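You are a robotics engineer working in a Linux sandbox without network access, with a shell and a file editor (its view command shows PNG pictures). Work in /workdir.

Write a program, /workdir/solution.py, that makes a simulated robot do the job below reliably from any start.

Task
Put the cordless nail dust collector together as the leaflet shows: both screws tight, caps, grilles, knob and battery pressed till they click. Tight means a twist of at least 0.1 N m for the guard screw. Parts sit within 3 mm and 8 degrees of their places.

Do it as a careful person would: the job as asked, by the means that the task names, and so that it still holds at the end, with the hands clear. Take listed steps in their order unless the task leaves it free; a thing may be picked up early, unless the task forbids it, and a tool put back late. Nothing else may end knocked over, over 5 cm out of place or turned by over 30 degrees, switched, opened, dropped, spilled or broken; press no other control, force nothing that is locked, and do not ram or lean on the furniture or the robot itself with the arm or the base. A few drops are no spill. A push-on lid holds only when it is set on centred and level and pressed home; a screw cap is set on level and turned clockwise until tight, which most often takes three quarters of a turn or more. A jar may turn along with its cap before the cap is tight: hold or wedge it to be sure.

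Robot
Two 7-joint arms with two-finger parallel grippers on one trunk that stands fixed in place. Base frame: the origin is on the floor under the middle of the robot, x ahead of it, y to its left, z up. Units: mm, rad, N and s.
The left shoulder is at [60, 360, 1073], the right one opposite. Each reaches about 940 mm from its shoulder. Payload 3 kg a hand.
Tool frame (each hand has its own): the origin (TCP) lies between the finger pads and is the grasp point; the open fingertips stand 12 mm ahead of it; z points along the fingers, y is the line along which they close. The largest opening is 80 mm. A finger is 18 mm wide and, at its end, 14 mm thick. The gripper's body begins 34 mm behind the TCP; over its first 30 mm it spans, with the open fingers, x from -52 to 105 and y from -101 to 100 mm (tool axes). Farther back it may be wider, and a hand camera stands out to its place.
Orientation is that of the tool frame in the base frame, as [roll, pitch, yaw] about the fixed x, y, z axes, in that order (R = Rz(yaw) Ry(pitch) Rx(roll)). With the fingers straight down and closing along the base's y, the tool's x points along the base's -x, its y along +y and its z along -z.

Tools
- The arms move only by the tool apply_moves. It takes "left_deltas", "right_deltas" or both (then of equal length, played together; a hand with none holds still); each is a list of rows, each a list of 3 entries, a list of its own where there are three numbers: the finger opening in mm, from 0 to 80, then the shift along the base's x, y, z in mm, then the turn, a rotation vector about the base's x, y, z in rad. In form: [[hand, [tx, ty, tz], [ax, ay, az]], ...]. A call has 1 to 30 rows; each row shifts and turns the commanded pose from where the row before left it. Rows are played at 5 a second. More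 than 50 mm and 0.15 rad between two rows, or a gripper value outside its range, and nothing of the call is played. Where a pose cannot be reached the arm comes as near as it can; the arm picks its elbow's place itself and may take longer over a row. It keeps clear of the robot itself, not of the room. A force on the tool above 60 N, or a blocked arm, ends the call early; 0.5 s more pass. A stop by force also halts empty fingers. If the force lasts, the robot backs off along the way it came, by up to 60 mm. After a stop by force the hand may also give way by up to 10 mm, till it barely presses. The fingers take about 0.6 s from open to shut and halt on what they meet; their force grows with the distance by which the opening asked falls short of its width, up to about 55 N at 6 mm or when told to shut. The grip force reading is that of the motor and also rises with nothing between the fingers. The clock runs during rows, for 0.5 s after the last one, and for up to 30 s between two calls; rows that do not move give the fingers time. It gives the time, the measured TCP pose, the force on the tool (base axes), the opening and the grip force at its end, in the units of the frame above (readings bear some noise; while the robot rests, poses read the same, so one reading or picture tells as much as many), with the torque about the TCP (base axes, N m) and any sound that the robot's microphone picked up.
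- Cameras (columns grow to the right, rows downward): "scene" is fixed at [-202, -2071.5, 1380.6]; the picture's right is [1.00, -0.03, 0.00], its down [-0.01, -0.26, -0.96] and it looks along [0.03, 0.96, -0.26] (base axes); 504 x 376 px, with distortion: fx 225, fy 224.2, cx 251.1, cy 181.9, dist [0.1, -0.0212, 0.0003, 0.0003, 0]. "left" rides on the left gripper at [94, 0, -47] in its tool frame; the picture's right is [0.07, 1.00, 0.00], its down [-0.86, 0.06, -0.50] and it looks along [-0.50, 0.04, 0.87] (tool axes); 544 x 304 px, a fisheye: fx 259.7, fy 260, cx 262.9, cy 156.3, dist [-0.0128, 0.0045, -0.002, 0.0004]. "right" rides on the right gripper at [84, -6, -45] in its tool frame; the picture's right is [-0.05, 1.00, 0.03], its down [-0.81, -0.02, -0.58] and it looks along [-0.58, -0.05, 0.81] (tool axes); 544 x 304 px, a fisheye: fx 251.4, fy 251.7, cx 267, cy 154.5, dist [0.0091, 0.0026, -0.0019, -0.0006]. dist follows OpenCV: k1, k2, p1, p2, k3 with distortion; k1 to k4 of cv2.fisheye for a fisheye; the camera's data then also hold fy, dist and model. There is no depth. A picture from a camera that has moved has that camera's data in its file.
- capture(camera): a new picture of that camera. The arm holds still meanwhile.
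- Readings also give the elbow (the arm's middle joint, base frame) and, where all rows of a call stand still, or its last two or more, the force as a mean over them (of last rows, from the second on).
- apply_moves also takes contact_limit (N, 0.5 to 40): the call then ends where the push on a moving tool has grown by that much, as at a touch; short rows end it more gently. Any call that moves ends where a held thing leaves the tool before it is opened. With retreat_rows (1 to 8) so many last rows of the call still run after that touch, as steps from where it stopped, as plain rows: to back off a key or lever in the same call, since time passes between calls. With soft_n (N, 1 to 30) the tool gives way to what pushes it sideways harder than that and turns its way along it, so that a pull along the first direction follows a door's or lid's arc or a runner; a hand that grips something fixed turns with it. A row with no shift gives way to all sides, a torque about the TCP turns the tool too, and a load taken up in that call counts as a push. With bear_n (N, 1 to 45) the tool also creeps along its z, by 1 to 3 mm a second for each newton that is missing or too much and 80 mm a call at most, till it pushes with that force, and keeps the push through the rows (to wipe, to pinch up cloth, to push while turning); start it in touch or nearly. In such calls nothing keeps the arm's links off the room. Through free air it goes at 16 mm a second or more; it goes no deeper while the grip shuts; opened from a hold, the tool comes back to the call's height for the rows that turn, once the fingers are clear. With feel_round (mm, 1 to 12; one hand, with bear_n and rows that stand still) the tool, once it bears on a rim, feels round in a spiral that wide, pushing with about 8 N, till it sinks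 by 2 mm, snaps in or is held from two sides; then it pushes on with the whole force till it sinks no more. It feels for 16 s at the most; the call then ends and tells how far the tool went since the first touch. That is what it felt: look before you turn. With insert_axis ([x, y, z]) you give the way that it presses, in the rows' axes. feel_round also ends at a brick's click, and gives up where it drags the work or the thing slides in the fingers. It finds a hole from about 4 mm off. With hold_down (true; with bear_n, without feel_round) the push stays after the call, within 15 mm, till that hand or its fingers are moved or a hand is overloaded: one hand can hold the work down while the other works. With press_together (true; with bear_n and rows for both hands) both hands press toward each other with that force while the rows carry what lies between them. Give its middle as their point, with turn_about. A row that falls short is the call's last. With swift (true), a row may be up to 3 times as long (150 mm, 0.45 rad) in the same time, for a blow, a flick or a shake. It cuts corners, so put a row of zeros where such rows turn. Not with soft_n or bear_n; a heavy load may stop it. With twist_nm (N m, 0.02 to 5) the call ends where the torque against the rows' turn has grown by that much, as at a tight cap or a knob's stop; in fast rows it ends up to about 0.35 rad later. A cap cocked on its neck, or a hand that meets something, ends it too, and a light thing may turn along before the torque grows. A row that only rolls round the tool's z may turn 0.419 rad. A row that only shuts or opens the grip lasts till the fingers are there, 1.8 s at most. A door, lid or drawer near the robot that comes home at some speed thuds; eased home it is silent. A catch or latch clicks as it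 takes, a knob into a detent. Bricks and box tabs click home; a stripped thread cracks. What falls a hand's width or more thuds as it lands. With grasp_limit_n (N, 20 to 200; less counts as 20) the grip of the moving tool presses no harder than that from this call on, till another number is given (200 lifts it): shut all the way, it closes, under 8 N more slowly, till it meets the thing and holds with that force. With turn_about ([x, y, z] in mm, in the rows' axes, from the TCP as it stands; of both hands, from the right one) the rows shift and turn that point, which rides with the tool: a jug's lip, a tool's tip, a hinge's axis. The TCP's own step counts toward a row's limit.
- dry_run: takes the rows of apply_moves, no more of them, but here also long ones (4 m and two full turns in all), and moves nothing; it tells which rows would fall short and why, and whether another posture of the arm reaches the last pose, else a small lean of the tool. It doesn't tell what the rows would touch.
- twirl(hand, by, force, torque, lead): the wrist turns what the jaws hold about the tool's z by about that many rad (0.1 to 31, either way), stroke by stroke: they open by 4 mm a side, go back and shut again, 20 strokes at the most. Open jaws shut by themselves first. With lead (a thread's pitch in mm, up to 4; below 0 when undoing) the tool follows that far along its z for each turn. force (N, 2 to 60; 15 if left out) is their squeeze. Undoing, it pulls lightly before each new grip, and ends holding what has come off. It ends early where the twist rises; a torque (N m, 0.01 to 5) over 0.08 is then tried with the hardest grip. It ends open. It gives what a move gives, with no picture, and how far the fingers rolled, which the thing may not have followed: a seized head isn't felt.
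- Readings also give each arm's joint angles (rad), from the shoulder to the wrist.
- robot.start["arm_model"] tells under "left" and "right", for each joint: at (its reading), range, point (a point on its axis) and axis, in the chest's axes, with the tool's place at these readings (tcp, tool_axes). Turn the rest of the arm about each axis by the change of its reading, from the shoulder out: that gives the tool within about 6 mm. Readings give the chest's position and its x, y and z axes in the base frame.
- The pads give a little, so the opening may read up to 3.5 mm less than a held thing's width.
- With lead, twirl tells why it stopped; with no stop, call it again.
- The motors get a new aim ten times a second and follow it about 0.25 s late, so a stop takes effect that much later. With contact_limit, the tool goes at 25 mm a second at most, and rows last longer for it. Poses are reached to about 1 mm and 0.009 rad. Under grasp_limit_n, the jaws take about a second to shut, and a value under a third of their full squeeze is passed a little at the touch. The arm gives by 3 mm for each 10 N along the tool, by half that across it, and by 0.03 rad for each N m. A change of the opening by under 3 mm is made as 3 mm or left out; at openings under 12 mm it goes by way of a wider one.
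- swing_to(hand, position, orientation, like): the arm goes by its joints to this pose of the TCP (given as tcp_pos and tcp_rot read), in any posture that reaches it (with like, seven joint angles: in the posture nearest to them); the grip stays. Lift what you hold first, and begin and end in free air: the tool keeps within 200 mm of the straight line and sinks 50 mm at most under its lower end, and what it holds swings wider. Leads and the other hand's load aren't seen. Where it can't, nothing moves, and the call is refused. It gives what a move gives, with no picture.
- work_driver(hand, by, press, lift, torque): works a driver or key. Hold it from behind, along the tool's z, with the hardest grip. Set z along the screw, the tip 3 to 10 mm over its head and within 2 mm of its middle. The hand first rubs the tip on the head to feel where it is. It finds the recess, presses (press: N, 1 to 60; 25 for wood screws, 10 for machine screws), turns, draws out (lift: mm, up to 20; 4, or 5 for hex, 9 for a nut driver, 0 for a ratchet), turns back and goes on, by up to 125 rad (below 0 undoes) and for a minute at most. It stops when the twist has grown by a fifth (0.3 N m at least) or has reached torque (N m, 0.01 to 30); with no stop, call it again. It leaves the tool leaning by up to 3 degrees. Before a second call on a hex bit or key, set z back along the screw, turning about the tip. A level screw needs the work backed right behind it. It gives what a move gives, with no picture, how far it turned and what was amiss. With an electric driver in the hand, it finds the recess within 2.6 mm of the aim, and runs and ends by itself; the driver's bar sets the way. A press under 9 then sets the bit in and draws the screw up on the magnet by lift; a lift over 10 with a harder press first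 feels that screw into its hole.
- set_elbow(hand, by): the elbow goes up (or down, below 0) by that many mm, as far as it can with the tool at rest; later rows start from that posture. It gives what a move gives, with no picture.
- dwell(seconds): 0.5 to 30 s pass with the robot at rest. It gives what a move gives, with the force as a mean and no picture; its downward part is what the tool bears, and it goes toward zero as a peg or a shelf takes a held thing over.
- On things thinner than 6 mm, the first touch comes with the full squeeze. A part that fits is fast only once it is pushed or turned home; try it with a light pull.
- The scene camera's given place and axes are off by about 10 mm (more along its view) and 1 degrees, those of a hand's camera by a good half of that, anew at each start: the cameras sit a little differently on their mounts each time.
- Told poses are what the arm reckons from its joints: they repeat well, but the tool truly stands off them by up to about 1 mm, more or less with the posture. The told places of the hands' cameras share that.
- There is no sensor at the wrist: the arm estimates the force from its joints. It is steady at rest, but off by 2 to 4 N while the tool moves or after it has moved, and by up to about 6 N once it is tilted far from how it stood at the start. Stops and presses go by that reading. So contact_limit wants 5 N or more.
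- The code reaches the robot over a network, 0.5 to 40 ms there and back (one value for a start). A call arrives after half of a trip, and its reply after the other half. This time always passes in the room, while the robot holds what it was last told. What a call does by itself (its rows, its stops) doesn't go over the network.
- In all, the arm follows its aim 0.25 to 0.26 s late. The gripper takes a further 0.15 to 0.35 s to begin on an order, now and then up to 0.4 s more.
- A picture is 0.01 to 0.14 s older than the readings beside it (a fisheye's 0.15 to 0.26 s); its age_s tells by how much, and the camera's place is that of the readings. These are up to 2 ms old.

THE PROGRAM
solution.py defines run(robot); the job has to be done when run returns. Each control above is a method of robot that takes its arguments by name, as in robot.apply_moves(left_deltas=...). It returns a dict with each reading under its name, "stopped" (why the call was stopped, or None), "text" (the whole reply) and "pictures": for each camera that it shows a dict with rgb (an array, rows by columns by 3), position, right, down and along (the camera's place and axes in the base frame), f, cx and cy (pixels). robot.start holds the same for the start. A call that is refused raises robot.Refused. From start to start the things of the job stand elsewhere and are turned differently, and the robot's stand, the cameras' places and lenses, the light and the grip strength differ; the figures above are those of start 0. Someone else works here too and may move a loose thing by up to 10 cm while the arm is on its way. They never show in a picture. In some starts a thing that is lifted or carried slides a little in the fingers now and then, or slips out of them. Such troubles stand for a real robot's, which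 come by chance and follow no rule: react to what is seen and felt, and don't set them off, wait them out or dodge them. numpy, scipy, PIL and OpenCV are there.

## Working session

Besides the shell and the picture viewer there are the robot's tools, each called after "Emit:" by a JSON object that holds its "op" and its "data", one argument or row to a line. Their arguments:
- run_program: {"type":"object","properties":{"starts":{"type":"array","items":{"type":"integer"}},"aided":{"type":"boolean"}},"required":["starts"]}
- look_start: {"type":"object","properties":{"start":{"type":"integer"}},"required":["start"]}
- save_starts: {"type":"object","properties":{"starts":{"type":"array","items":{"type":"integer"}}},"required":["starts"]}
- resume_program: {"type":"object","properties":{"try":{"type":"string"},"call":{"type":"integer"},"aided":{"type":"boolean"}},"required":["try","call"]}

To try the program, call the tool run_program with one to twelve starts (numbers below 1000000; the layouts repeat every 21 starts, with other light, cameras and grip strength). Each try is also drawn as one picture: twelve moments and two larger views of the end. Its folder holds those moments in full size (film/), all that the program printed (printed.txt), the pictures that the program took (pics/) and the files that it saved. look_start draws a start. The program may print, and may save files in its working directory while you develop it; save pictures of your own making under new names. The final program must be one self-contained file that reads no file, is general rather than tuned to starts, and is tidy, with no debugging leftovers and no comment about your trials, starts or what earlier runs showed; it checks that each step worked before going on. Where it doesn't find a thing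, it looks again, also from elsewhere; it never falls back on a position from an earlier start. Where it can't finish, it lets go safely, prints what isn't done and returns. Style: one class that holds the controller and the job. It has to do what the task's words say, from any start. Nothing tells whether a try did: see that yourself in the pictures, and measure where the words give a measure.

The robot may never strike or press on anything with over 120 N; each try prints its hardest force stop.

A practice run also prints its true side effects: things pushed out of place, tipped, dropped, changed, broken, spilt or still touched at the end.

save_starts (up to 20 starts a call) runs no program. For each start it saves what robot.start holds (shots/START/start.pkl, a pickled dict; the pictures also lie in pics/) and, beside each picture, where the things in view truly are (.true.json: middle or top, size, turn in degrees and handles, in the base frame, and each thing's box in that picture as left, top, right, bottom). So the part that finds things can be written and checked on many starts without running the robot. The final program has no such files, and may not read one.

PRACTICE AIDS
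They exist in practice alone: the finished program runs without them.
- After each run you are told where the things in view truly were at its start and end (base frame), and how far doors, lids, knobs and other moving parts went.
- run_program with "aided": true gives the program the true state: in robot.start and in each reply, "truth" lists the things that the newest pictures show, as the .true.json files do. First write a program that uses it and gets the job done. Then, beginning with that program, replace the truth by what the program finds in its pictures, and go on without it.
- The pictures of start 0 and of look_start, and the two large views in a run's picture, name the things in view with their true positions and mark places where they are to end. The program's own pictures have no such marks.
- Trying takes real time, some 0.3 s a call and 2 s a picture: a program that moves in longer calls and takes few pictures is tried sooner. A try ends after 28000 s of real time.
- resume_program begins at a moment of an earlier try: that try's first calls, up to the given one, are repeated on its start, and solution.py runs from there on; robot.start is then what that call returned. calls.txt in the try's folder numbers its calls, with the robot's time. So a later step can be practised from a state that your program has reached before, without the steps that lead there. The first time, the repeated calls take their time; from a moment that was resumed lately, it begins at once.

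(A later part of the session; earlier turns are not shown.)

```bash
cd /workdir && cat src/d_planning.py
```

```text
# ---------------------------------------------------------------- where a hand can go

SIDE = {'left': 1, 'right': -1}
DOWN = turn(Y, 180)
REACH, FINGERTIP = 12, 12.5
SPARE = 8
CAMERA = np.array([88, 0, -45])
MAP_CORNER, MAP_SIZE = np.array([200, -900]), np.array([1100, 1700])


def sheet(x_from, x_to, half_y, z, step=10):
    return lattice(np.linspace(x_from, x_to, int((x_to - x_from) / step) + 2),
                   np.linspace(-half_y, half_y, int(2 * half_y / step) + 2), [z])


BODY = np.vstack([sheet(-19, 19, 104, -33.5), lattice((-30, 30), spread(100, 14), [-100]),
                  sheet(-52, -24, 17, -44), sheet(-53, -52, 17, -77), sheet(76, 103, 22, -42), sheet(110, 111, 22, -62),
                  lattice((-34, 34), (-88, -60, 60, 88), [-125]),
                  [turn(Z, a)[:3, 0] * 47 - Z * z for a in range(0, 360, 30) for z in (104, 135, 170, 220, 280)]])
FINGER = np.vstack([lattice(spread(9, 3), np.linspace(0, 14.5 + SPARE / 2, 7), [FINGERTIP])]
                   + [lattice(spread(9.5, 4.75), (0, back / 2, back), [z])
                      for z, back in ((5, 20), (-3, 22), (-12, 26), (-24, 30))])


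def finger_points(widths):
    """Points of both fingers, over their way from a little open to shut on the widths."""
    one = FINGER + np.multiply.outer(widths, Y / 2)[..., None, :]
    return np.concatenate([one, one * (1, -1, 1)], -2)


def carry_each(poses, points):
    return points @ poses[:, :3, :3].transpose(0, 2, 1) + poses[:, None, :3, 3]


def make_terrain(things, table):
    """The height of the things over each square mm of the table, as it is and widened by several margins.

    A further layer tells how bad each place is for something to fall on.
    """
    heights = np.full(MAP_SIZE, table, np.float32)
    for form, pose in things:
        back = inverse(pose)
        rise = SLABS @ back[:3, 2] + 1e-9
        for solid in form.solids:
            corners = np.clip(carry(pose, solid.hull)[:, :2] - MAP_CORNER, 0, MAP_SIZE - 2).astype(int)
            window = tuple(slice(a, b + 2) for a, b in zip(corners.min(0), corners.max(0)))
            start = ((np.moveaxis(np.mgrid[window], 0, -1) + MAP_CORNER) @ back[:3, :2].T + back[:3, 3]) @ SLABS.T
            near, far = (solid.low - .5 - start) / rise, (solid.high + .5 - start) / rise
            bottom, top = np.minimum(near, far).max(-1), np.maximum(near, far).min(-1)
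            heights[window] = np.maximum(heights[window], np.where(bottom < top, top, 0))
    relief = heights - np.float32(table + BOARD - TABLE)
    hazard = cv2.blur(np.clip(relief / 15, 0, 1), (30, 30)) + cv2.blur(np.clip(-relief, 0, 4), (80, 80))
    return {'hazard': hazard, **{margin: cv2.dilate(heights, disc(margin)) for margin in (0, 2, 4, 6, 9, 15)}}


def cells(points):
    x, y = ((points[..., axis] - (MAP_CORNER[axis] - .5)).astype(int) for axis in (0, 1))
    return x * MAP_SIZE[1] + y


def headroom(terrain, margin, points):
    """How far the points are above whatever stands within the margin of them."""
    return points[..., 2] - terrain[margin].take(cells(points), mode='clip')


def strain(terrain, shoulder, tools):
    """How awkward the arm's easiest posture is at each pose of the tool; infinite where it has none."""
    roll = np.arange(-195, 106, 7.5)
    sine, cosine = np.sin(np.radians(roll))[:, None], np.cos(np.radians(roll))[:, None]
    x, y, z, place = (tools[:, None, :3, column] for column in range(4))
    outward = -cosine * x - np.sign(shoulder[1]) * sine * y
    wrist = place - 207 * z - 88 * outward
    span, line = length(wrist - shoulder), unit(wrist - shoulder)
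    crook = np.arccos(np.clip((392.8 ** 2 + span ** 2 - 326.6 ** 2) / (2 * 392.8 * span), -1, 1)) + .2116
    ahead, aside = dot(line, z), dot(line, outward)
    opening = np.cos(crook) / np.hypot(ahead, aside)
    room = headroom(terrain, 15, wrist[..., None, :] + lattice((-25, 25), (-25, 25), [0])).min(-1)
    costs = []
    for branch in BOTH:
        bend = np.arctan2(aside, ahead) + branch * np.arccos(np.minimum(opening, 1))
        forearm = np.cos(bend)[..., None] * z + np.sin(bend)[..., None] * outward
        elbow = line * np.cos(crook)[..., None] - forearm
        swivel = angle_between(elbow, Z - line * line[..., 2:])
        winding = angle_between(np.cross(z, outward), np.cross(line, elbow))
        cost = ((swivel / 70) ** 2 + (winding / 150) ** 2 + ((roll + 45) / 170) ** 4
                + (np.maximum(span - 665, 0) / 28) ** 2 + 4 * np.maximum(.3 - bend, 0))
        possible = (opening < 1) & (span < 711) & (swivel < 75) & (winding < 145) & (bend > -.3) & (room > 65)
        costs.append(np.where(possible, cost, np.inf).min(1))
    return np.minimum(*costs)


def crowding(terrain, tools, widths):
    """How close the hand comes to things at each pose of the tool; infinite where it would touch."""
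    body, tips = carry_each(tools, BODY), carry_each(tools, finger_points(widths))
    cost = np.zeros(len(tools))
    for penalty, beside_tips, beside_body, below_body in ((np.inf, 2, 6, 1.5), (2.5, 4, 9, 3.5), (.6, 6, 15, 10)):
        cost[headroom(terrain, beside_body, body).min(1) < below_body] += penalty
        cost[headroom(terrain, beside_tips, tips).min(1) < -3] += penalty
    return cost


def appraise(terrain, shoulders, tools, widths, floors=0):
    """For each arm, the cost of each pose of the tool. The fingertips must stay above the floors."""
    costs = np.full((len(shoulders), len(tools)), np.inf)
    lowest = tools[:, 2, 3] - dot(np.abs(tools[:, 2, :3]), np.stack(np.broadcast_arrays(9, widths / 2 + 14, FINGERTIP), -1))
    candidates = np.flatnonzero((tools[:, 2, 2] < -.24) & (np.abs(tools[:, 2, 1]) < .5) & (lowest > floors - .4))
    for batch in np.array_split(candidates, len(candidates) // 1000 + 1):
        cost = crowding(terrain, tools[batch], widths[batch]) + 1.5 * (1 + tools[batch, 2, 2]) + 2 * np.abs(tools[batch, 2, 1])
        batch, cost = batch[np.isfinite(cost)], cost[np.isfinite(cost)]
        for arm, shoulder in enumerate(shoulders):
            costs[arm, batch] = cost + strain(terrain, shoulder, tools[batch])
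    return costs


def lean_and_yaw(tool):
    """Splits the tool's turn into a lean from straight down and a yaw."""
    lean = unit(np.cross(-Z, tool[:3, 2])) * angle_between(-Z, tool[:3, 2])
    return lean, rotation_of(twist(np.r_[0, 0, 0, -lean]) @ tool @ DOWN)[2]


def route(shoulder, start, goal):
    """Poses from start to goal, along which the wrist turns the way that its range allows."""
    ends = []
    for tool in (start, goal):
        lean, yaw = lean_and_yaw(tool)
        away = tool[:3, 3] - shoulder
        middle = np.degrees(np.arctan2(away[1], away[0])) - 45 * np.sign(shoulder[1])
        ends.append(np.r_[tool[:3, 3], lean, (yaw - middle + 180) % 360 - 180 + middle])
    count = int(max(length((ends[1] - ends[0])[:3]) / 42, length((ends[1] - ends[0])[3:]) / 7)) + 1
    return np.array([twist(values) @ turn(Z, values[6]) @ DOWN for values in np.linspace(*ends, 4 * count + 1)])


def flight(terrain, shoulder, start, goal, points, load, floor):
    """Poses that take the points of the hand and of its load up, over the floor and all things, and down to the goal.

    A load stays low, and over the bare board where it can.
    """
    tools = route(shoulder, start, goal)
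    bows = lattice(spread(90, 30), spread(90, 30), [0])[:, None] * np.sin(np.linspace(0, np.pi, len(tools)))[:, None]
    hazards = terrain['hazard'].take(cells(carry_each(tools, load) + bows[:, :, None]), mode='clip').sum(-1) / max(len(load), 1)
    costs = length(bows).max(1) / 15 + dot(hazards[:, 1:] + .15, length(np.diff(tools[:, :3, 3] + bows, axis=1)))
    apart = np.abs(np.subtract.outer(*[np.arange(len(tools))] * 2))
    for bow in bows[[*costs.argsort(), len(bows) // 2]]:
        way = tools.copy()
        way[:, :3, 3] += bow
        swept = carry_each(way, np.vstack([points, load]))
        room = np.minimum(headroom(terrain, 15, swept) - 14, swept[..., 2] - floor).min(1)
        room[[0, -1]] = np.minimum(room[[0, -1]], 0 if len(load) else np.inf)
        needed = (way[:, 2, 3] - room - 9 * np.maximum(apart - (3 if len(load) else 6), 0)).max(1)
        way[:, 2, 3] = needed if len(load) else np.maximum(way[:, 2, 3], needed)
        if np.isfinite(strain(terrain, shoulder, way[4:-1:4])).all():
            break
    return [way[0]] * int(way[0, 2, 3] > start[2, 3]) + [*way[::4], way[-1], goal]


def steps(start, goal, stride=48., swing=8.4):
    """Evenly spaced poses after start up to goal."""
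    change = np.r_[goal[:3, 3] - start[:3, 3], rotation_of(goal @ inverse(start))]
    count = int(max(length(change[:3]) / stride, length(change[3:]) / swing)) + 1
    return [shift(*start[:3, 3]) @ twist(change * k / count) @ shift(*-start[:3, 3]) @ start for k in range(1, count + 1)]


def within_reach(terrain, shoulder, tool):
    """The tool's pose, drawn toward the shoulder until the arm gets there with ease."""
    inward = unit((shoulder - tool[:3, 3]) * (1, 1, 0))
    tools = np.array([shift(*inward * distance) @ tool for distance in range(0, 250, 10)])
    return tools[(strain(terrain, shoulder, tools) + np.arange(len(tools))).argmin()]


def cheapest(costs, choices):
    arm, best = np.unravel_index(costs.argmin(), costs.shape)
    return Record(cost=costs.min(), arm=arm, choice=choices[best])


def viewpoints(terrain, shoulders, target, radius, floor, ridge):
    """An arm, and two poses of its tool side by side from which its camera has a clear, close look at the target.

    Where the direction of a ridge is given, they stand well to either side of it.
    """
    options = lattice((0, 15, 30), range(0, 360, 20), (0, 15), (.42, .75), np.array([95, 110, 130, 160]) + .8 * radius)
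    tools = np.array([shift(*target) @ turn(Y, -lean) @ turn(Z, yaw) @ turn(Y, pitch) @ DOWN
                      @ shift(*distance * (slant * X - Z) - CAMERA) for lean, yaw, pitch, slant, distance in options])
    pairs = [tools @ shift(0, (27 + .3 * radius + 50 * length(ridge)) * side, 0) for side in BOTH]
    sight = carry_each(tools, CAMERA[None])[:, 0] - target
    costs = np.tile(.035 * length(sight) + (angle_between(sight, Z) / 25) ** 2 + 6 * (tools[:, :3, 1] @ ridge) ** 2,
                    (len(shoulders), 1))
    for poses in pairs:
        swept = carry_each(poses, np.vstack([BODY, finger_points(80)]))
        rays = target + (carry_each(poses, CAMERA[None]) - target) * np.linspace(.3, 1, 12)[:, None]
        clear = (headroom(terrain, 15, swept).min(1) > 14) & (swept[..., 2].min(1) > floor)
        costs += np.where(clear, 0, np.inf) + sum(2 * (headroom(terrain, m, rays).min(1) < 0) for m in (0, 9, 15))
        costs += [strain(terrain, shoulder, poses) / 3 for shoulder in shoulders]
    return cheapest(costs, np.stack(pairs, 1))


def pressing(terrain, shoulders, point, aims):
    """An arm, and a pose of its tool that sets the shut fingertips on the point."""
    options = lattice((0, 8, 16, 26), range(0, 360, 15))
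    tools = np.array([shift(*point) @ turn(Z, yaw) @ turn(Y, side * lean) @ shift(-8.5 * side * (lean > 0), 0, REACH) @ DOWN
                      for side in BOTH for lean, yaw in options])
    effort = [length(tools[:, :3, 3] - aim[:3, 3]) / 300 + angle_between(tools[:, :3, 0], aim[:3, 0]) / 120 for aim in aims]
    return cheapest(appraise(terrain, shoulders, tools, np.zeros(len(tools))) + effort + np.tile(options[:, 0], 2) / 8, tools)


def pushing(terrain, shoulder, board, block, way):
    """A pose of the tool that sets the shut fingers beside a block of the board, to push it that way along x."""
    low, high = block.hull.min(0), block.hull.max(0)
    options = lattice((5, 8, 11), spread((high - low)[1] / 2 + 2, 6), range(0, 360, 90))
    sideways = options[:, 2] % 180 > 0
    tools = np.array([board @ shift((low if way > 0 else high)[0] - way * (gap + 9.5 + 11 * thick), (low + high)[1] / 2 + y,
                                    BOARD + FINGERTIP + 2.5) @ turn(Z, yaw) @ DOWN for (gap, y, yaw), thick in zip(options, sideways)])
    return cheapest(appraise(terrain, [shoulder], tools, np.zeros(len(tools))) + np.abs(options) @ (.1, .02, 0) + sideways, tools)


def onlooking(terrain, shoulder, target, busy):
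    """Two poses from which a hand watches the target from different sides while the other hand is busy above it."""
    tools = np.array([shift(*target) @ turn(Z, yaw) @ shift(-100, 0, 110) @ turn(Y, -38) @ DOWN for yaw in range(0, 360, 10)])
    points = np.vstack([BODY, finger_points(80)[::5]])
    gaps = np.array([cdist(swept, carry(busy, points)).min() for swept in carry_each(tools, points)])
    costs = appraise(terrain, [shoulder], tools, np.full(len(tools), 80))[0] + np.where(gaps > 45, 100 / gaps, np.inf)
    costs += angle_between(tools[:, :2, 2], (target - shoulder)[:2] - 400 * np.sign(shoulder[1]) * Y[:2]) ** 2 / 2000
    pairs = np.array([(first, (first + apart) % 36) for first in range(36) for apart in (7, 5, 3)])
    return cheapest((costs[pairs].sum(1) + np.tile((0, 1, 5), 36))[None], tools[pairs])


# ---------------------------------------------------------------- how to hold and move a part

def grip(tool, width, cost, seats=True):
    """A way to hold a part, with the camera on either side. seats: it is exact enough to seat the part."""
    return [Record(tool=tool @ DOWN @ turn(Z, a), width=width, cost=cost, seats=seats) for a in (0, 180)]


def leaning_grips(width, floor, leans, frame=np.eye(4), cost=0.):
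    """Grips across the part's axis, leaning toward x, with the fingers' low corner at the floor."""
    corners = np.interp(leans, (0, 15, 30, 45, 70), (9, 7, 5, 4.5, -1))
    return [g for lean, corner in zip(leans, corners) for g in
            grip(frame @ shift(corner, 0, floor) @ turn(Y, lean) @ shift(-9, 0, FINGERTIP), width, cost + min(lean, 30) / 25)]


def tumbling_grips(width, height, floor):
    leans = (0, 10, 20, 32, 44, 56, 68)
    return (leaning_grips(width, floor, leans) + leaning_grips(width, floor, leans, shift(0, 0, height) @ UPSIDE_DOWN)
            + grip(shift(FINGERTIP - 6, 0, height / 2) @ ON_SIDE, width, 1.5))


GRIPS = {
    'fan': leaning_grips(18, 9, (0, 10, 20, 32)),
    'cap': tumbling_grips(17, 10, 1.3),
    'guard': leaning_grips(8, 11, (0, 10, 20, 32, 42)),
    'screw': leaning_grips(11, 11.2, [0]) + grip(shift(-4.6, 0, 8.8) @ turn(Y, 74) @ shift(-9, 0, FINGERTIP), 11, 1) + [
        g for yaw in range(0, 360, 30) for lean in (0, 15, 30) for g in
        grip(turn(Y, -74) @ shift(10, 0, -2) @ turn(Z, yaw) @ shift(9 - lean / 6, 0, 0) @ turn(Y, lean)
             @ shift(-9, 0, FINGERTIP), 11 + 5 * abs(np.sin(np.radians(yaw))),
             2 + lean / 15 + 3 * abs(np.sin(np.radians(yaw))), False)]
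    + leaning_grips(11, .8, (0, 15, 26, 38, 48), shift(0, 0, 15) @ UPSIDE_DOWN),
    'filter': leaning_grips(70, 9.5, (0, 10, 20, 32, 42), turn(Z, 90)) + leaning_grips(50, 6, (0, 10, 20, 32, 42)),
    'grille': leaning_grips(56, 4.5, (0, 10, 20, 32, 42)) + leaning_grips(76, 3, (0, 10, 20, 32, 42), turn(Z, 90), 4),
    'battery': leaning_grips(60, 30, (0, 10, 20, 32, 45, 58, 70, 76)) + grip(shift(7, 0, 23) @ ON_SIDE, 60, 0, False)
    + grip(shift(7, 0, 23) @ ON_SIDE @ turn(Z, 90), 46, 0, False) + leaning_grips(20, 30, (0, 15, 30), turn(Z, 90)),
    'knob': tumbling_grips(26, 16, 4),
    'rest': [g for roll in (0, 12, 24, 37, 90) for y in (0, 20, -20) for lean in (0, 15, -15) for g in
             grip(shift(0, y, 21) @ turn(Y, roll) @ turn(X, lean) @ shift(0, 0, 5) @ turn(Z, 90),
                  22 * np.cos(np.radians(roll)) + 12 * np.sin(np.radians(roll)) + 12,
                  (abs(y) + abs(lean)) / 15, roll < 15)],
    'driver': [g for lean in (50, 56, 62) for z in (166, 172) for g in
               grip(shift(0, 0, z) @ turn(Y, -lean) @ shift(0, 0, 3), 33, (lean - 50) / 8)[:1]]
    + [g for lean in (70, 90, 110) for z, width in ((114, 27), (150, 32), (170, 33)) for g in
       grip(shift(0, 0, z) @ turn(Y, -lean) @ shift(0, 0, 5), width, (abs(lean - 90) + abs(z - 150)) / 20, False)],
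}
TOPPLING = {'cap': (0, 10, -10, 20, -20), 'knob': (0, 10, -10, 20, -20), 'battery': (0, 7, -7), 'rest': (0, 20, -20),
            'screw': (0, 30, 40)}
RELAY_COST = 4
HALF_TURNS = np.array([turn(Z, 0), turn(Z, 180)])


def free_spots(terrain, board, count=12):
    """The middles of the widest bare patches of the board, except behind the housing."""
    points = carry(board, lattice(np.arange(-174, 166, 2), spread(444, 2), [BOARD])).reshape(170, -1, 3)
    room = cv2.distanceTransform((np.abs(headroom(terrain, 0, points)) < 2.5).astype(np.uint8), cv2.DIST_L2, 5) * 2
    room[130:, 130:-130] = 0
    spots = []
    while len(spots) < count and room.max() > 24:
        spots.append(points[np.unravel_index(room.argmax(), room.shape)])
        room[length(points - spots[-1]) < 85] = 0
    return spots


def stop(pose, landings=None, cost=0., seat=False):
    """A pose that a part can rest in, and the poses from which it settles there when let go."""
    return Record(pose=pose, landings=landings or [pose], cost=cost, seat=seat)


def relays(kind, terrain, board):
    """The stops on the bare board where the part can be set down and taken anew."""
    stops, level = [], board[2, 3] + BOARD
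    for spot, attitude in itertools.product(free_spots(terrain, board, 18), kind.attitudes[:1 if kind is SCREW else 3]):
        brink = max(*np.abs(carry(inverse(board), spot)[:2]) - (85, 360), 0) / 25
        for yaw in range(0, 360 if kind.turned or attitude is ON_SIDE else 180, 30 if kind.form.radius < 60 else 15):
            pose = resting(kind.form, board @ turn(Z, yaw) @ attitude, spot, level)
            footprint = carry(pose, kind.form.sparse) * (1, 1, 0) + level * Z
            if headroom(terrain, 9, footprint).min() > -2.5 and headroom(terrain, 0, footprint).max() < 2.5:
                tilts = TOPPLING.get(kind.name, [0])[:1 if kind is REST and attitude[2, 2] > .99 else None]
                stops.append(stop(pose, [resting(kind.form, pose @ turn(Y, a), spot, level) for a in tilts],
                                  RELAY_COST + (headroom(terrain, 15, footprint).min() < -2.5) + brink))
    return stops


def holds(kind, terrain, shoulders, groups, spins):
    """For each group of a part's poses, each arm and each grip: the least cost, and the pose that has it."""
    grips = GRIPS[kind.name]
    poses = np.array([pose @ spin for group in groups for pose in group for spin in spins])
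    floors = np.repeat([carry(pose, kind.form.hull)[:, 2].min() for group in groups for pose in group], len(spins) * len(grips))
    tilts = np.repeat([angle_between(pose[:3, 2], group[0][:3, 2]) for group in groups for pose in group], len(spins))
    tools = (poses[:, None] @ np.array([g.tool for g in grips])).reshape(-1, 4, 4)
    costs = appraise(terrain, shoulders, tools, np.tile([g.width for g in grips], len(poses)), floors)
    costs = costs.reshape(len(shoulders), len(poses), -1) + tilts[:, None] / 12
    ends = np.cumsum([0] + [len(group) * len(spins) for group in groups])
    return (np.array([costs[:, a:b].min(1) for a, b in zip(ends, ends[1:])]),
            np.array([poses[a + costs[:, a:b].argmin(1)] for a, b in zip(ends, ends[1:])]))


def next_hop(kind, terrain, shoulders, start, goal, stops, doubts, aside=False):
    """The first pick and place on the cheapest way from start to goal, by way of any of the stops.

    doubts adds a cost for each arm and grip at the start. With aside, the hop must end on a stop.
    """
    grips, places = GRIPS[kind.name], [goal] + stops
    costs, poses = {}, {}
    for action, groups in (('take', [[s.pose] for s in places]), ('put', [s.landings for s in places])):
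        found = [holds(kind, terrain, shoulders, some, spins) for some, spins in
                 ((groups[:1], kind.spins), (groups[1:], HALF_TURNS)) if some]
        costs[action], poses[action] = (np.concatenate(column) for column in zip(*found))
    costs['put'] += [[[s.cost + (g.cost if g.seats or not s.seat else np.inf) for g in grips]] for s in places]
    remaining = np.r_[0, np.full(len(stops), 50. if aside else np.inf)]
    for _ in range(3):
        onward = (costs['put'] + remaining[:, None, None]).min(0)
        remaining = np.minimum(remaining, (costs['take'] + onward).min((1, 2)))
    remaining[0] = np.inf if aside else 0
    first, spun = holds(kind, terrain, shoulders, [[start]], kind.spins)
    total = first + doubts + costs['put'] + remaining[:, None, None]
    place, arm, way = np.unravel_index(total.argmin(), total.shape)
    return Record(cost=total.min(), arm=arm, way=way, grip=grips[way], start=spun[0, arm, way],
                  end=poses['put'][place, arm, way], stop=places[place])


def driver_stroke(terrain, shoulder, head, held, bearing):
    """The poses of the screwdriver, its tip on a screw's head, along a good quarter of a clockwise turn.

    The fingers point about bearing degrees inward of the arm's own direction, which keeps the wrist bent.
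    """
    poses = head @ DRIVER.spins[::-1]
    tools = poses @ inverse(held)
    best = carry(turn(Z, -bearing * np.sign(shoulder[1])), head[:3, 3] - shoulder)
    costs = appraise(terrain, [shoulder], tools, np.full(36, 33))[0] + (angle_between(tools[:, :2, 2], best[:2]) / 60) ** 2
    strokes = (np.arange(36)[:, None] + np.arange(11)) % 36
    return cheapest(costs[strokes].mean(1)[None], poses[strokes])
```

```bash
cd /workdir && sed -n 1,380p src/e_job.py
```

```text
# ---------------------------------------------------------------- the controller and the job

PARTS = (FAN, CAP, GUARD, SCREW, FILTER, GRILLE, BATTERY, KNOB, REST)
SEARCH_ORDER = (DRIVER, REST, FAN, BATTERY, FILTER, GUARD, GRILLE, CAP, KNOB, SCREW)
SURVEY = ((-96, 360, 155, 0, 14), (-96, 110, 135, 0, 15), (0, 53, 130, 90, 12), (81, 110, 130, 170, 19), (67, 360, 145, 165, 24))
SURE, LIKELY = .52, .4
ATTEMPTS = 6
THREAD, PITCH, ROLL_STEP = 7, 1, 23.5
TIGHT = .42


def middle_of(part):
    return carry(part.pose, part.kind.form.middle)


class Setback(Exception):
    """A step did not go as planned."""


class Assembler:
    """Drives the two arms, keeps track of where everything is, and builds the dust collector."""

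    def __init__(self, robot):
        self.robot, self.reading, self.sounds = robot, robot.start, []
        self.hands = [Record(name=name, side=side, offset=np.zeros(3), correction=np.eye(4), opening=80., load=None,
                             shoulder=robot.start['chest position'] + np.array([60., 360 * side, 0]),
                             parking=shift(500, 470 * side, 1080) @ DOWN) for name, side in SIDE.items()]
        for hand in self.hands:
            hand.aim = self.tool(hand)
            hand.mount = inverse(hand.aim) @ told_pose(robot.start['pictures'][hand.name])
            hand.posture = self.read(hand, 'joint angles')
        self.shoulders = [hand.shoulder for hand in self.hands]
        self.housing = self.board = self.leaflet = None
        self.parts, self.doubts, self.places, self.map = [], {}, {}, Record(key=None)
        self.done = []  #D

    # ------------------------------------------------------------ moving

    def read(self, hand, name):
        return np.array(self.reading[f'{hand.name}_{name}'], float)

    def tool(self, hand):
        pose = shift(*self.read(hand, 'tcp_pos') + hand.offset)
        pose[:3, :3] = Rotation.from_euler('xyz', self.read(hand, 'tcp_rot')).as_matrix()
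        return pose

    def rows(self, hand, poses):
        """The rows that lead through the poses. The robot takes them in tenths of a mm."""
        rows = []
        for pose in poses:
            step, swing = (pose - hand.aim)[:3, 3].round(1), np.radians(rotation_of(pose @ inverse(hand.aim))).round(4)
            rows.append([float(hand.opening), step.tolist(), swing.tolist()])
            hand.aim = twist(np.r_[hand.aim[:3, 3] + step, np.degrees(swing)]) @ shift(*-hand.aim[:3, 3]) @ hand.aim
        return rows

    def play(self, *tracks, **options):
        """Plays the rows of one hand or of both. Tells whether they were played to the end."""
        for first in range(0, len(tracks[0][1]), 30):
            self.reading = self.robot.apply_moves(
                **{f'{hand.name}_deltas': rows[first:first + 30] for hand, rows in tracks}, **options)
            text, stopped = self.reading['text'], self.reading['stopped']
            self.sounds += re.findall('snap|click|pop|crack', ' '.join(re.findall('heard:.*', text)))
            if stopped or 'out of reach' in text or 'bear_n' in options:
                for hand, _ in tracks:
                    hand.aim = self.tool(hand)
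                if 'left the tool' in text:
                    self.lose(tracks[0][0])
                return False
        return True

    def lose(self, hand):
        """Notes about where the hand's load has fallen."""
        part, hand.load = hand.load, None
        if part:
            pose = self.tool(hand) @ part.held
            part.pose = shift(0, 0, 5 - headroom(self.terrain(part), 0, carry(pose, part.kind.form.middle))) @ pose
        raise Setback('it slipped out of the fingers')

    def move(self, hand, *goals, stride=48.):
        """Goes through free air by way of the goals and comes to rest. Tells whether the tool got there."""
        rows = [row for goal in (*goals, goals[-1]) for row in self.rows(hand, steps(hand.aim, goal, stride))]
        self.play((hand, rows))
        error = inverse(goals[-1]) @ self.tool(hand)
        hand.aim = hand.aim @ twist(.35 * untwist(inverse(hand.aim) @ self.tool(hand)))
        hand.unloaded = self.read(hand, 'ft_force')
        return length(error[:3, 3]) < 5 and length(rotation_of(error)) < 2.5

    def lower(self, hand, distance, stride=5., limit=8, up=Z):
        """Goes straight down until the tool meets something. Tells how much of the distance is left."""
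        goal = shift(*-distance * up) @ hand.aim
        if not self.play((hand, self.rows(hand, steps(hand.aim, goal, stride))), contact_limit=limit):
            hand.aim = shift(*up * (up @ (hand.aim - goal)[:3, 3])) @ goal
        return up @ (self.tool(hand) - goal)[:3, 3]

    def lift(self, hand, distance, up=Z):
        self.play((hand, self.rows(hand, steps(hand.aim, shift(*distance * up) @ hand.aim, 12))))

    def press(self, hand, force, deepest, ease=True):
        """Pushes down until the force is reached, something clicks or the tool is at the deepest height.

        The arm stretches outward under the load, so the push is aimed a little toward its shoulder.
        Tells the lowest height that the tool reached.
        """
        inward = unit((hand.shoulder - hand.aim[:3, 3]) * (1, 1, 0))
        begun, heard, push = hand.aim, len(self.sounds), np.zeros(3)
        while push[2] < force - 2 and len(self.sounds) == heard and self.tool(hand)[2, 3] > deepest and (begun - hand.aim)[2, 3] < 70:
            step = np.clip((force - push[2]) / 3, 1, 4) * (.19 * inward - Z) + np.clip(push * (.12, .12, 0), -1, 1)
            if not self.play((hand, self.rows(hand, [shift(*step) @ hand.aim]))):
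                break
            push = self.read(hand, 'ft_force') - hand.unloaded
        reached = self.tool(hand)[2, 3]
        if ease:
            self.play((hand, self.rows(hand, steps(hand.aim, shift(0, 0, reached - begun[2, 3]) @ begun, 10))))
        return reached

    def set_fingers(self, hand, opening, **options):
        hand.opening = min(opening, 80)
        self.play((hand, self.rows(hand, [hand.aim] * 2)), **options)

    def fly(self, hand, goal):
        points = np.vstack([BODY, finger_points(self.read(hand, 'width')), finger_points(hand.opening)])
        load, floor, stride = np.zeros((0, 3)), self.ceiling(), 48
        if hand.load:
            load, floor, stride = carry(hand.load.held, hand.load.kind.form.sparse), self.board[2, 3] + BOARD + 27, 25
        return self.move(hand, *flight(self.terrain(), hand.shoulder, hand.aim, goal, points, load, floor), stride=stride)

    def unwind(self, hand):
        """Brings the arm to its parking place in its first posture."""
        self.move(hand, shift(0, 0, max(self.ceiling() + 170 - hand.aim[2, 3], 0)) @ hand.aim)
        self.reading = self.robot.swing_to(
            hand=hand.name, position=hand.parking[:3, 3].tolist(), orientation=[np.pi, 0, np.pi], like=hand.posture.tolist())
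        hand.aim = self.tool(hand)

    def park(self, hand):
        if length((hand.aim - hand.parking)[:3, 3]) > 10:
            if not self.fly(hand, hand.parking) or np.abs(self.read(hand, 'joint angles') - hand.posture).max() > 1.5:
                self.unwind(hand)

    def travel(self, hand, goal, alone=True):
        """Takes the hand over all things to the goal, with the other hand out of the way."""
        if alone:
            self.park(self.other(hand))
        if not self.fly(hand, goal):
            self.unwind(hand)
            if not self.fly(hand, goal):
                raise Setback('the arm does not get there')

    @staticmethod
    def feasible(plan):
        if not np.isfinite(plan.cost):
            raise Setback('no hand can get at it')
        return plan

    def other(self, hand):
        return self.hands[hand is self.hands[0]]

    # ------------------------------------------------------------ what stands where

    def assembly(self):
        """The shape of the housing with the parts that are on it."""
        return joined([(SHAPES['housing'], np.zeros(3))] + [(p.kind.form, p.seat[:3, 3]) for p in self.parts if p.fitted])

    def loose(self, *without):
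        away = [id(part) for part in (*without, *(hand.load for hand in self.hands))]
        return [part for part in self.parts if not part.fitted and id(part) not in away]

    def things(self, *without):
        fixed = [(self.assembly(), self.housing), (SHAPES['blocks'], self.board), (SHAPES['leaflet'], self.leaflet)]
        return [(form, pose) for form, pose in fixed if pose is not None] + [(p.kind.form, p.pose) for p in self.loose(*without)]

    def terrain(self, *without):
        things = self.things(*without) + [(SHAPES['board'], self.board)] if self.board is not None else []
        key = [(form.hull.sum(), pose.round(1).tolist()) for form, pose in things]
        if key != self.map.key:
            self.map = Record(key=key, terrain=make_terrain(things, self.board[2, 3] + TABLE if things else 0))
        return self.map.terrain

    def bare_board(self):
        return make_terrain([(SHAPES['board'], self.board)], self.board[2, 3] + TABLE)

    def drawn(self):
        """How far the board has been drawn toward the robot."""
        return (inverse(self.board) @ self.places['board'])[0, 3]

    def ceiling(self):
        """A height that no loose part reaches."""
        return self.shoulders[0][2] - 150 if self.board is None else self.board[2, 3] + 8

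    # ------------------------------------------------------------ looking

    def look(self, hand):
        picture = self.robot.capture(camera=hand.name)['pictures'][hand.name]
        return make_view(picture, hand, self.read(hand, 'width'))

    def look_from(self, hand, tool, alone=True):
        hand.opening = 80
        self.travel(hand, tool, alone)
        return self.look(hand)

    def overview(self):
        """Finds the housing roughly."""
        for hand, y in ((self.hands[1], -130), (self.hands[0], 60), (self.hands[1], -300), (self.hands[0], 250)):
            view = self.look_from(hand, shift(560, y, hand.shoulder[2] - 15) @ DOWN)
            fit = find_housing(view, hand.shoulder[2] - 300)
            note('overview', fit.share, fit.pose[:3, 3])  #D
            if fit.share > .4:
                self.housing = self.board = levelled(fit.pose)
                self.leaflet = find_leaflet([view], self.housing)
                return
        raise Setback('the housing is not to be seen')

    def look_around(self, hand):
        """Pictures of the hand's half of the board from the front, the side and the back."""
        tools = [self.board @ shift(x, y * hand.side, z) @ turn(Z, -yaw * hand.side) @ turn(Y, pitch) @ DOWN
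                 for x, y, z, yaw, pitch in SURVEY]
        return [self.look_from(hand, within_reach(self.terrain(), hand.shoulder, tool)) for tool in tools]

    def touch(self, point, hands, leeway=5):
        """Sets the shut fingertips of one of the hands down on the point. Tells that hand, and the height that it feels."""
        plan = pressing(self.terrain(), [h.shoulder for h in hands], point, [h.aim for h in hands])
        hand = hands[self.feasible(plan).arm]
        hand.opening = 0
        self.travel(hand, shift(0, 0, leeway + 15) @ plan.choice)
        if self.lower(hand, leeway + 12) < 2:
            self.lower(hand, 9, stride=1.2, limit=6)
        return hand, point[2] + (self.tool(hand) - plan.choice)[2, 3]

    def survey(self):
        """Measures the housing with each hand, sets both to the same frame, and finds all other things."""
        self.overview()
        views = []
        for hand in self.hands[::-1]:
            own = [self.look_from(hand, self.board @ shift(-170, 150 * hand.side, 250) @ DOWN)] + self.look_around(hand)
            self.housing = calibrate(own, self.housing)[0]
            note('calibrated', hand.name, housing=self.housing)  #D
            level = self.touch(carry(self.housing, (-62, 90 * hand.side, 0)), [hand])[1]
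            felt = abs(level - self.housing[2, 3]) < 4
            self.housing, hand.correction = calibrate(own, self.housing, level if felt else None)
            note('felt', hand.name, housing=self.housing)  #D
            if views:
                hand.offset = (self.board - self.housing)[:3, 3]
                hand.aim = shift(*hand.offset) @ hand.aim
            self.housing = self.board = shift(*hand.offset) @ self.housing
            views += [altered(view, camera=shift(*hand.offset) @ view.camera) for view in own]
        self.leaflet = find_leaflet([view for view in views if view.camera[0, 2] > .2], self.housing)
        note('leaflet', (inverse(self.housing) @ self.leaflet)[:3, 3])  #D
        self.places['board'] = self.board
        self.take_stock(views)

    def find_housing_again(self, views, height=.4):
        """Follows the housing, which stands loose on the board. Tells its pose as these views show it."""
        for span, enough in ((5, .5), (36, .36), (105, .45)):
            fit = follow(views, self.assembly(), self.housing, (span, span, 0), spread(min(span / 3, 16), 1), (3, 3, height, .05, .05, 1))
            note('housing', span, fit.share, untwist(inverse(self.housing) @ fit.pose), housing=fit.pose)  #D
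            if fit.share > enough:
                self.housing = shift(0, 0, (self.board - fit.pose)[2, 3]) @ levelled(fit.pose)
                return levelled(fit.pose)
        raise Setback('the housing is not where it was')

    def look_again(self):
        """Looks over the whole board and finds everything anew."""
        views = [view for hand in sorted(self.hands, key=lambda hand: hand.aim[2, 3]) for view in self.look_around(hand)]
        self.find_housing_again(views[1:4] + views[6:9])
        poses = sweep(views, SHAPES['blocks'], [self.board @ turn(Z, a) for a in spread(2, .5)], lattice(spread(20, 1), spread(8, 1), [0]), 2)
        self.board = levelled(best_fit(views, SHAPES['board'], poses, (3, 3, .001, .001, .001, 1), screens=self.things()[:1]).pose)
        note('board', board=self.board)  #D
        self.take_stock(views)

    def inspect(self, kind, spot, part=None):
        """The best fit of a part of the kind at the spot, seen from near, with the views that were taken."""
        ridge = part.pose[:3, :3] @ (Y * (kind is REST) + Z * (kind is DRIVER)) if part else np.zeros(3)
        plan = self.feasible(viewpoints(self.terrain(), self.shoulders, spot, kind.form.radius, self.ceiling(), ridge))
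        views, things = [self.look_from(self.hands[plan.arm], tool) for tool in plan.choice], self.things(part)
        fit = examine(kind, views, self.board, things, self.bare_board(), spot, 9 if kind.small else 20)
        if fit.share < SURE + .08:
            taken = [p.fitted for p in self.parts if p.kind is kind]
            seats = [self.housing @ seat for number, seat in enumerate(kind.seats, 1) if number not in taken]
            fit = max(fit, examine(kind, views, self.board, things, self.terrain(part), spot, 20),
                      *[fit_in_seat(kind, views, seat, things) for seat in seats if length((seat[:3, 3] - spot)[:2]) < 20],
                      key=lambda fit: fit.evidence)
        if kind is BATTERY:
            fit.pose = label_up(views, fit.pose, things)
        note('inspect', fit.share, **{kind.name: fit.pose})  #D
        return altered(fit, views=views)

    def spots_below(self, kind, views, count):
        return likely_spots(kind, views, self.board, self.things(), PLAN[..., 0] > min(self.drawn() - 211, -172), count)

    def spots_on_housing(self, kind, views, count):
        others = self.things()[1:] + [(kind.form, self.housing @ p.seat) for p in self.parts if p.kind is kind and p.fitted]
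        area = (np.abs(PLAN[..., :2]) < (100, 140)).all(-1)
        return likely_spots(kind, views, self.housing @ shift(0, 0, -BOARD), others, area, count)

    def glance(self, kind, views, former):
        """The pose of a new part of the kind, if the views show one plainly. former: where such parts were before."""
        spots, terrain = [] if kind.form.shiny else former + self.spots_below(kind, views, 6 if kind.small else 2), self.bare_board()
        fits = [examine(kind, views, self.board, self.things(), terrain, spot, 9 if kind.small else 20) for spot in spots]
        fits = sorted(fits, key=lambda fit: -fit.evidence)
        note('find', kind, *[f.share for f in fits], *[versus(kind.name, f.pose, sum((v.truth for v in views), [])) for f in fits[:1]])  #D
        return fits[0].pose if fits and fits[0].share > SURE else None

    def search(self, kind, views, former):
        """The pose of a new part of the kind, if a close look at the likely spots finds one."""
        best, tried = Record(pose=None, share=LIKELY), []
        while best.share < SURE and len(tried) < (9 if kind.small else 4):
            lists = [former] + [spots(kind, views, len(tried) + 3) for spots in (self.spots_below, self.spots_on_housing)]
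            ranking = [(rank + handicap + min([length(spot - old) / 50 for old in former] + [4]), spot)
                       for spots, handicap in zip(lists, (0, 0, 2 if former else 7)) for rank, spot in enumerate(spots)
                       if all(length(spot - old) > 12 for old in tried)]
            if not ranking:
                break
            tried.append(min(ranking, key=lambda entry: entry[0])[1])
            with suppress(Setback):
                fit = self.inspect(kind, tried[-1])
                best, views = max(best, fit, key=lambda fit: fit.share), views + fit.views
        return best.pose

    def missing(self):
        return [kind for kind in SEARCH_ORDER if sum(part.kind is kind for part in self.parts) < max(len(kind.seats), 1)]

    def take_stock(self, views):
        """Finds all loose parts: first those in plain sight, then those that take a search."""
        former, self.parts = self.loose(), [part for part in self.parts if part.fitted]
        for finder in (self.glance, self.search):
            for kind in SEARCH_ORDER:
                while any(kind is other for other in self.missing()):
                    pose = finder(kind, views, [middle_of(old) for old in former if old.kind is kind and all(
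                        length(middle_of(old) - middle_of(part)) > 10 for part in self.loose() if part.kind is kind)])
                    if pose is None:
                        break
                    self.parts.append(Record(kind=kind, pose=settled(kind, pose, self.board), fitted=None, tight=False))

    def available(self, kind):
        parts = [part for part in self.loose() if part.kind is kind]
        if not parts:
            raise Setback(f'a {kind.name} is nowhere to be seen')
        return parts

    def locate(self, part):
        fit = self.inspect(part.kind, middle_of(part), part)
        if fit.share < LIKELY:
            raise Setback('it is no longer there')
        part.pose = settled(part.kind, fit.pose, self.board)

    def see_load(self, hand, views):
        """Measures how the part sits between the fingers."""
        part, form = hand.load, hand.load.kind.form
        views = [altered(v, camera=inverse(v.tool) @ v.camera, screens=[(v.screens[0][0], np.eye(4))]) for v in views]
        fit = refine(views, form, part.held, (2, .5, .5, 1, 3, 1))
        if fit.extent > 20 and fit.share < .6:
            poses = sweep(views, form, [turn(Y, a) @ part.held for a in spread(24, 4)], lattice(spread(10, .6), [0], spread(10, .6)), 3)
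            slid = best_fit(views, form, poses, (2, .5, 2, 1, 3, 1))
            note('  slid?', fit.share, slid.share, untwist(slid.pose @ inverse(part.held)))  #D
            fit = slid if slid.share > max(fit.share + .15, LIKELY) and slid.evidence > fit.evidence else fit
        note('held', fit.share, int(fit.extent), carry(fit.pose, form.middle) - carry(part.held, form.middle), rotation_of(fit.pose @ inverse(part.held)), **{part.kind.name: self.tool(hand) @ fit.pose})  #D
        if fit.share > .25:
            part.held = fit.pose

    # ------------------------------------------------------------ picking and placing

    def pick(self, part, hop):
        """Takes the part as the hop says. Tells the hand."""
        hand, grip, pose = self.hands[hop.arm], hop.grip, hop.start
        tool, form = pose @ grip.tool, part.kind.form
        self.doubts[part.kind.name][hop.arm, hop.way] += 1
        up = unit(Z - tool[:3, 1] * tool[2, 1])
        hand.opening = min(grip.width + SPARE, 80)
        self.travel(hand, shift(*32 * up) @ tool)
        there = refine([self.look(hand)], form, pose, (2, 2, .5, .5, .5, 2), screens=nearby(self.things(part), pose[:3, 3], 150))
        note('pick', part, hand, tool, there.share, int(there.extent), (there.pose - pose)[:3, 3], **{part.kind.name: pose})  #D
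        if there.extent > 25 and there.share < .2:
            raise Setback('it is no longer there')
        if self.lower(hand, 32, up=up) > 3.5:
            self.lift(hand, 25, up)
            raise Setback('the fingers met something')
        self.set_fingers(hand, 0, grasp_limit_n=200)
        if abs(self.read(hand, 'width') + 1 - grip.width) > (3 if grip.seats else 6):
            self.let_go(hand)
```

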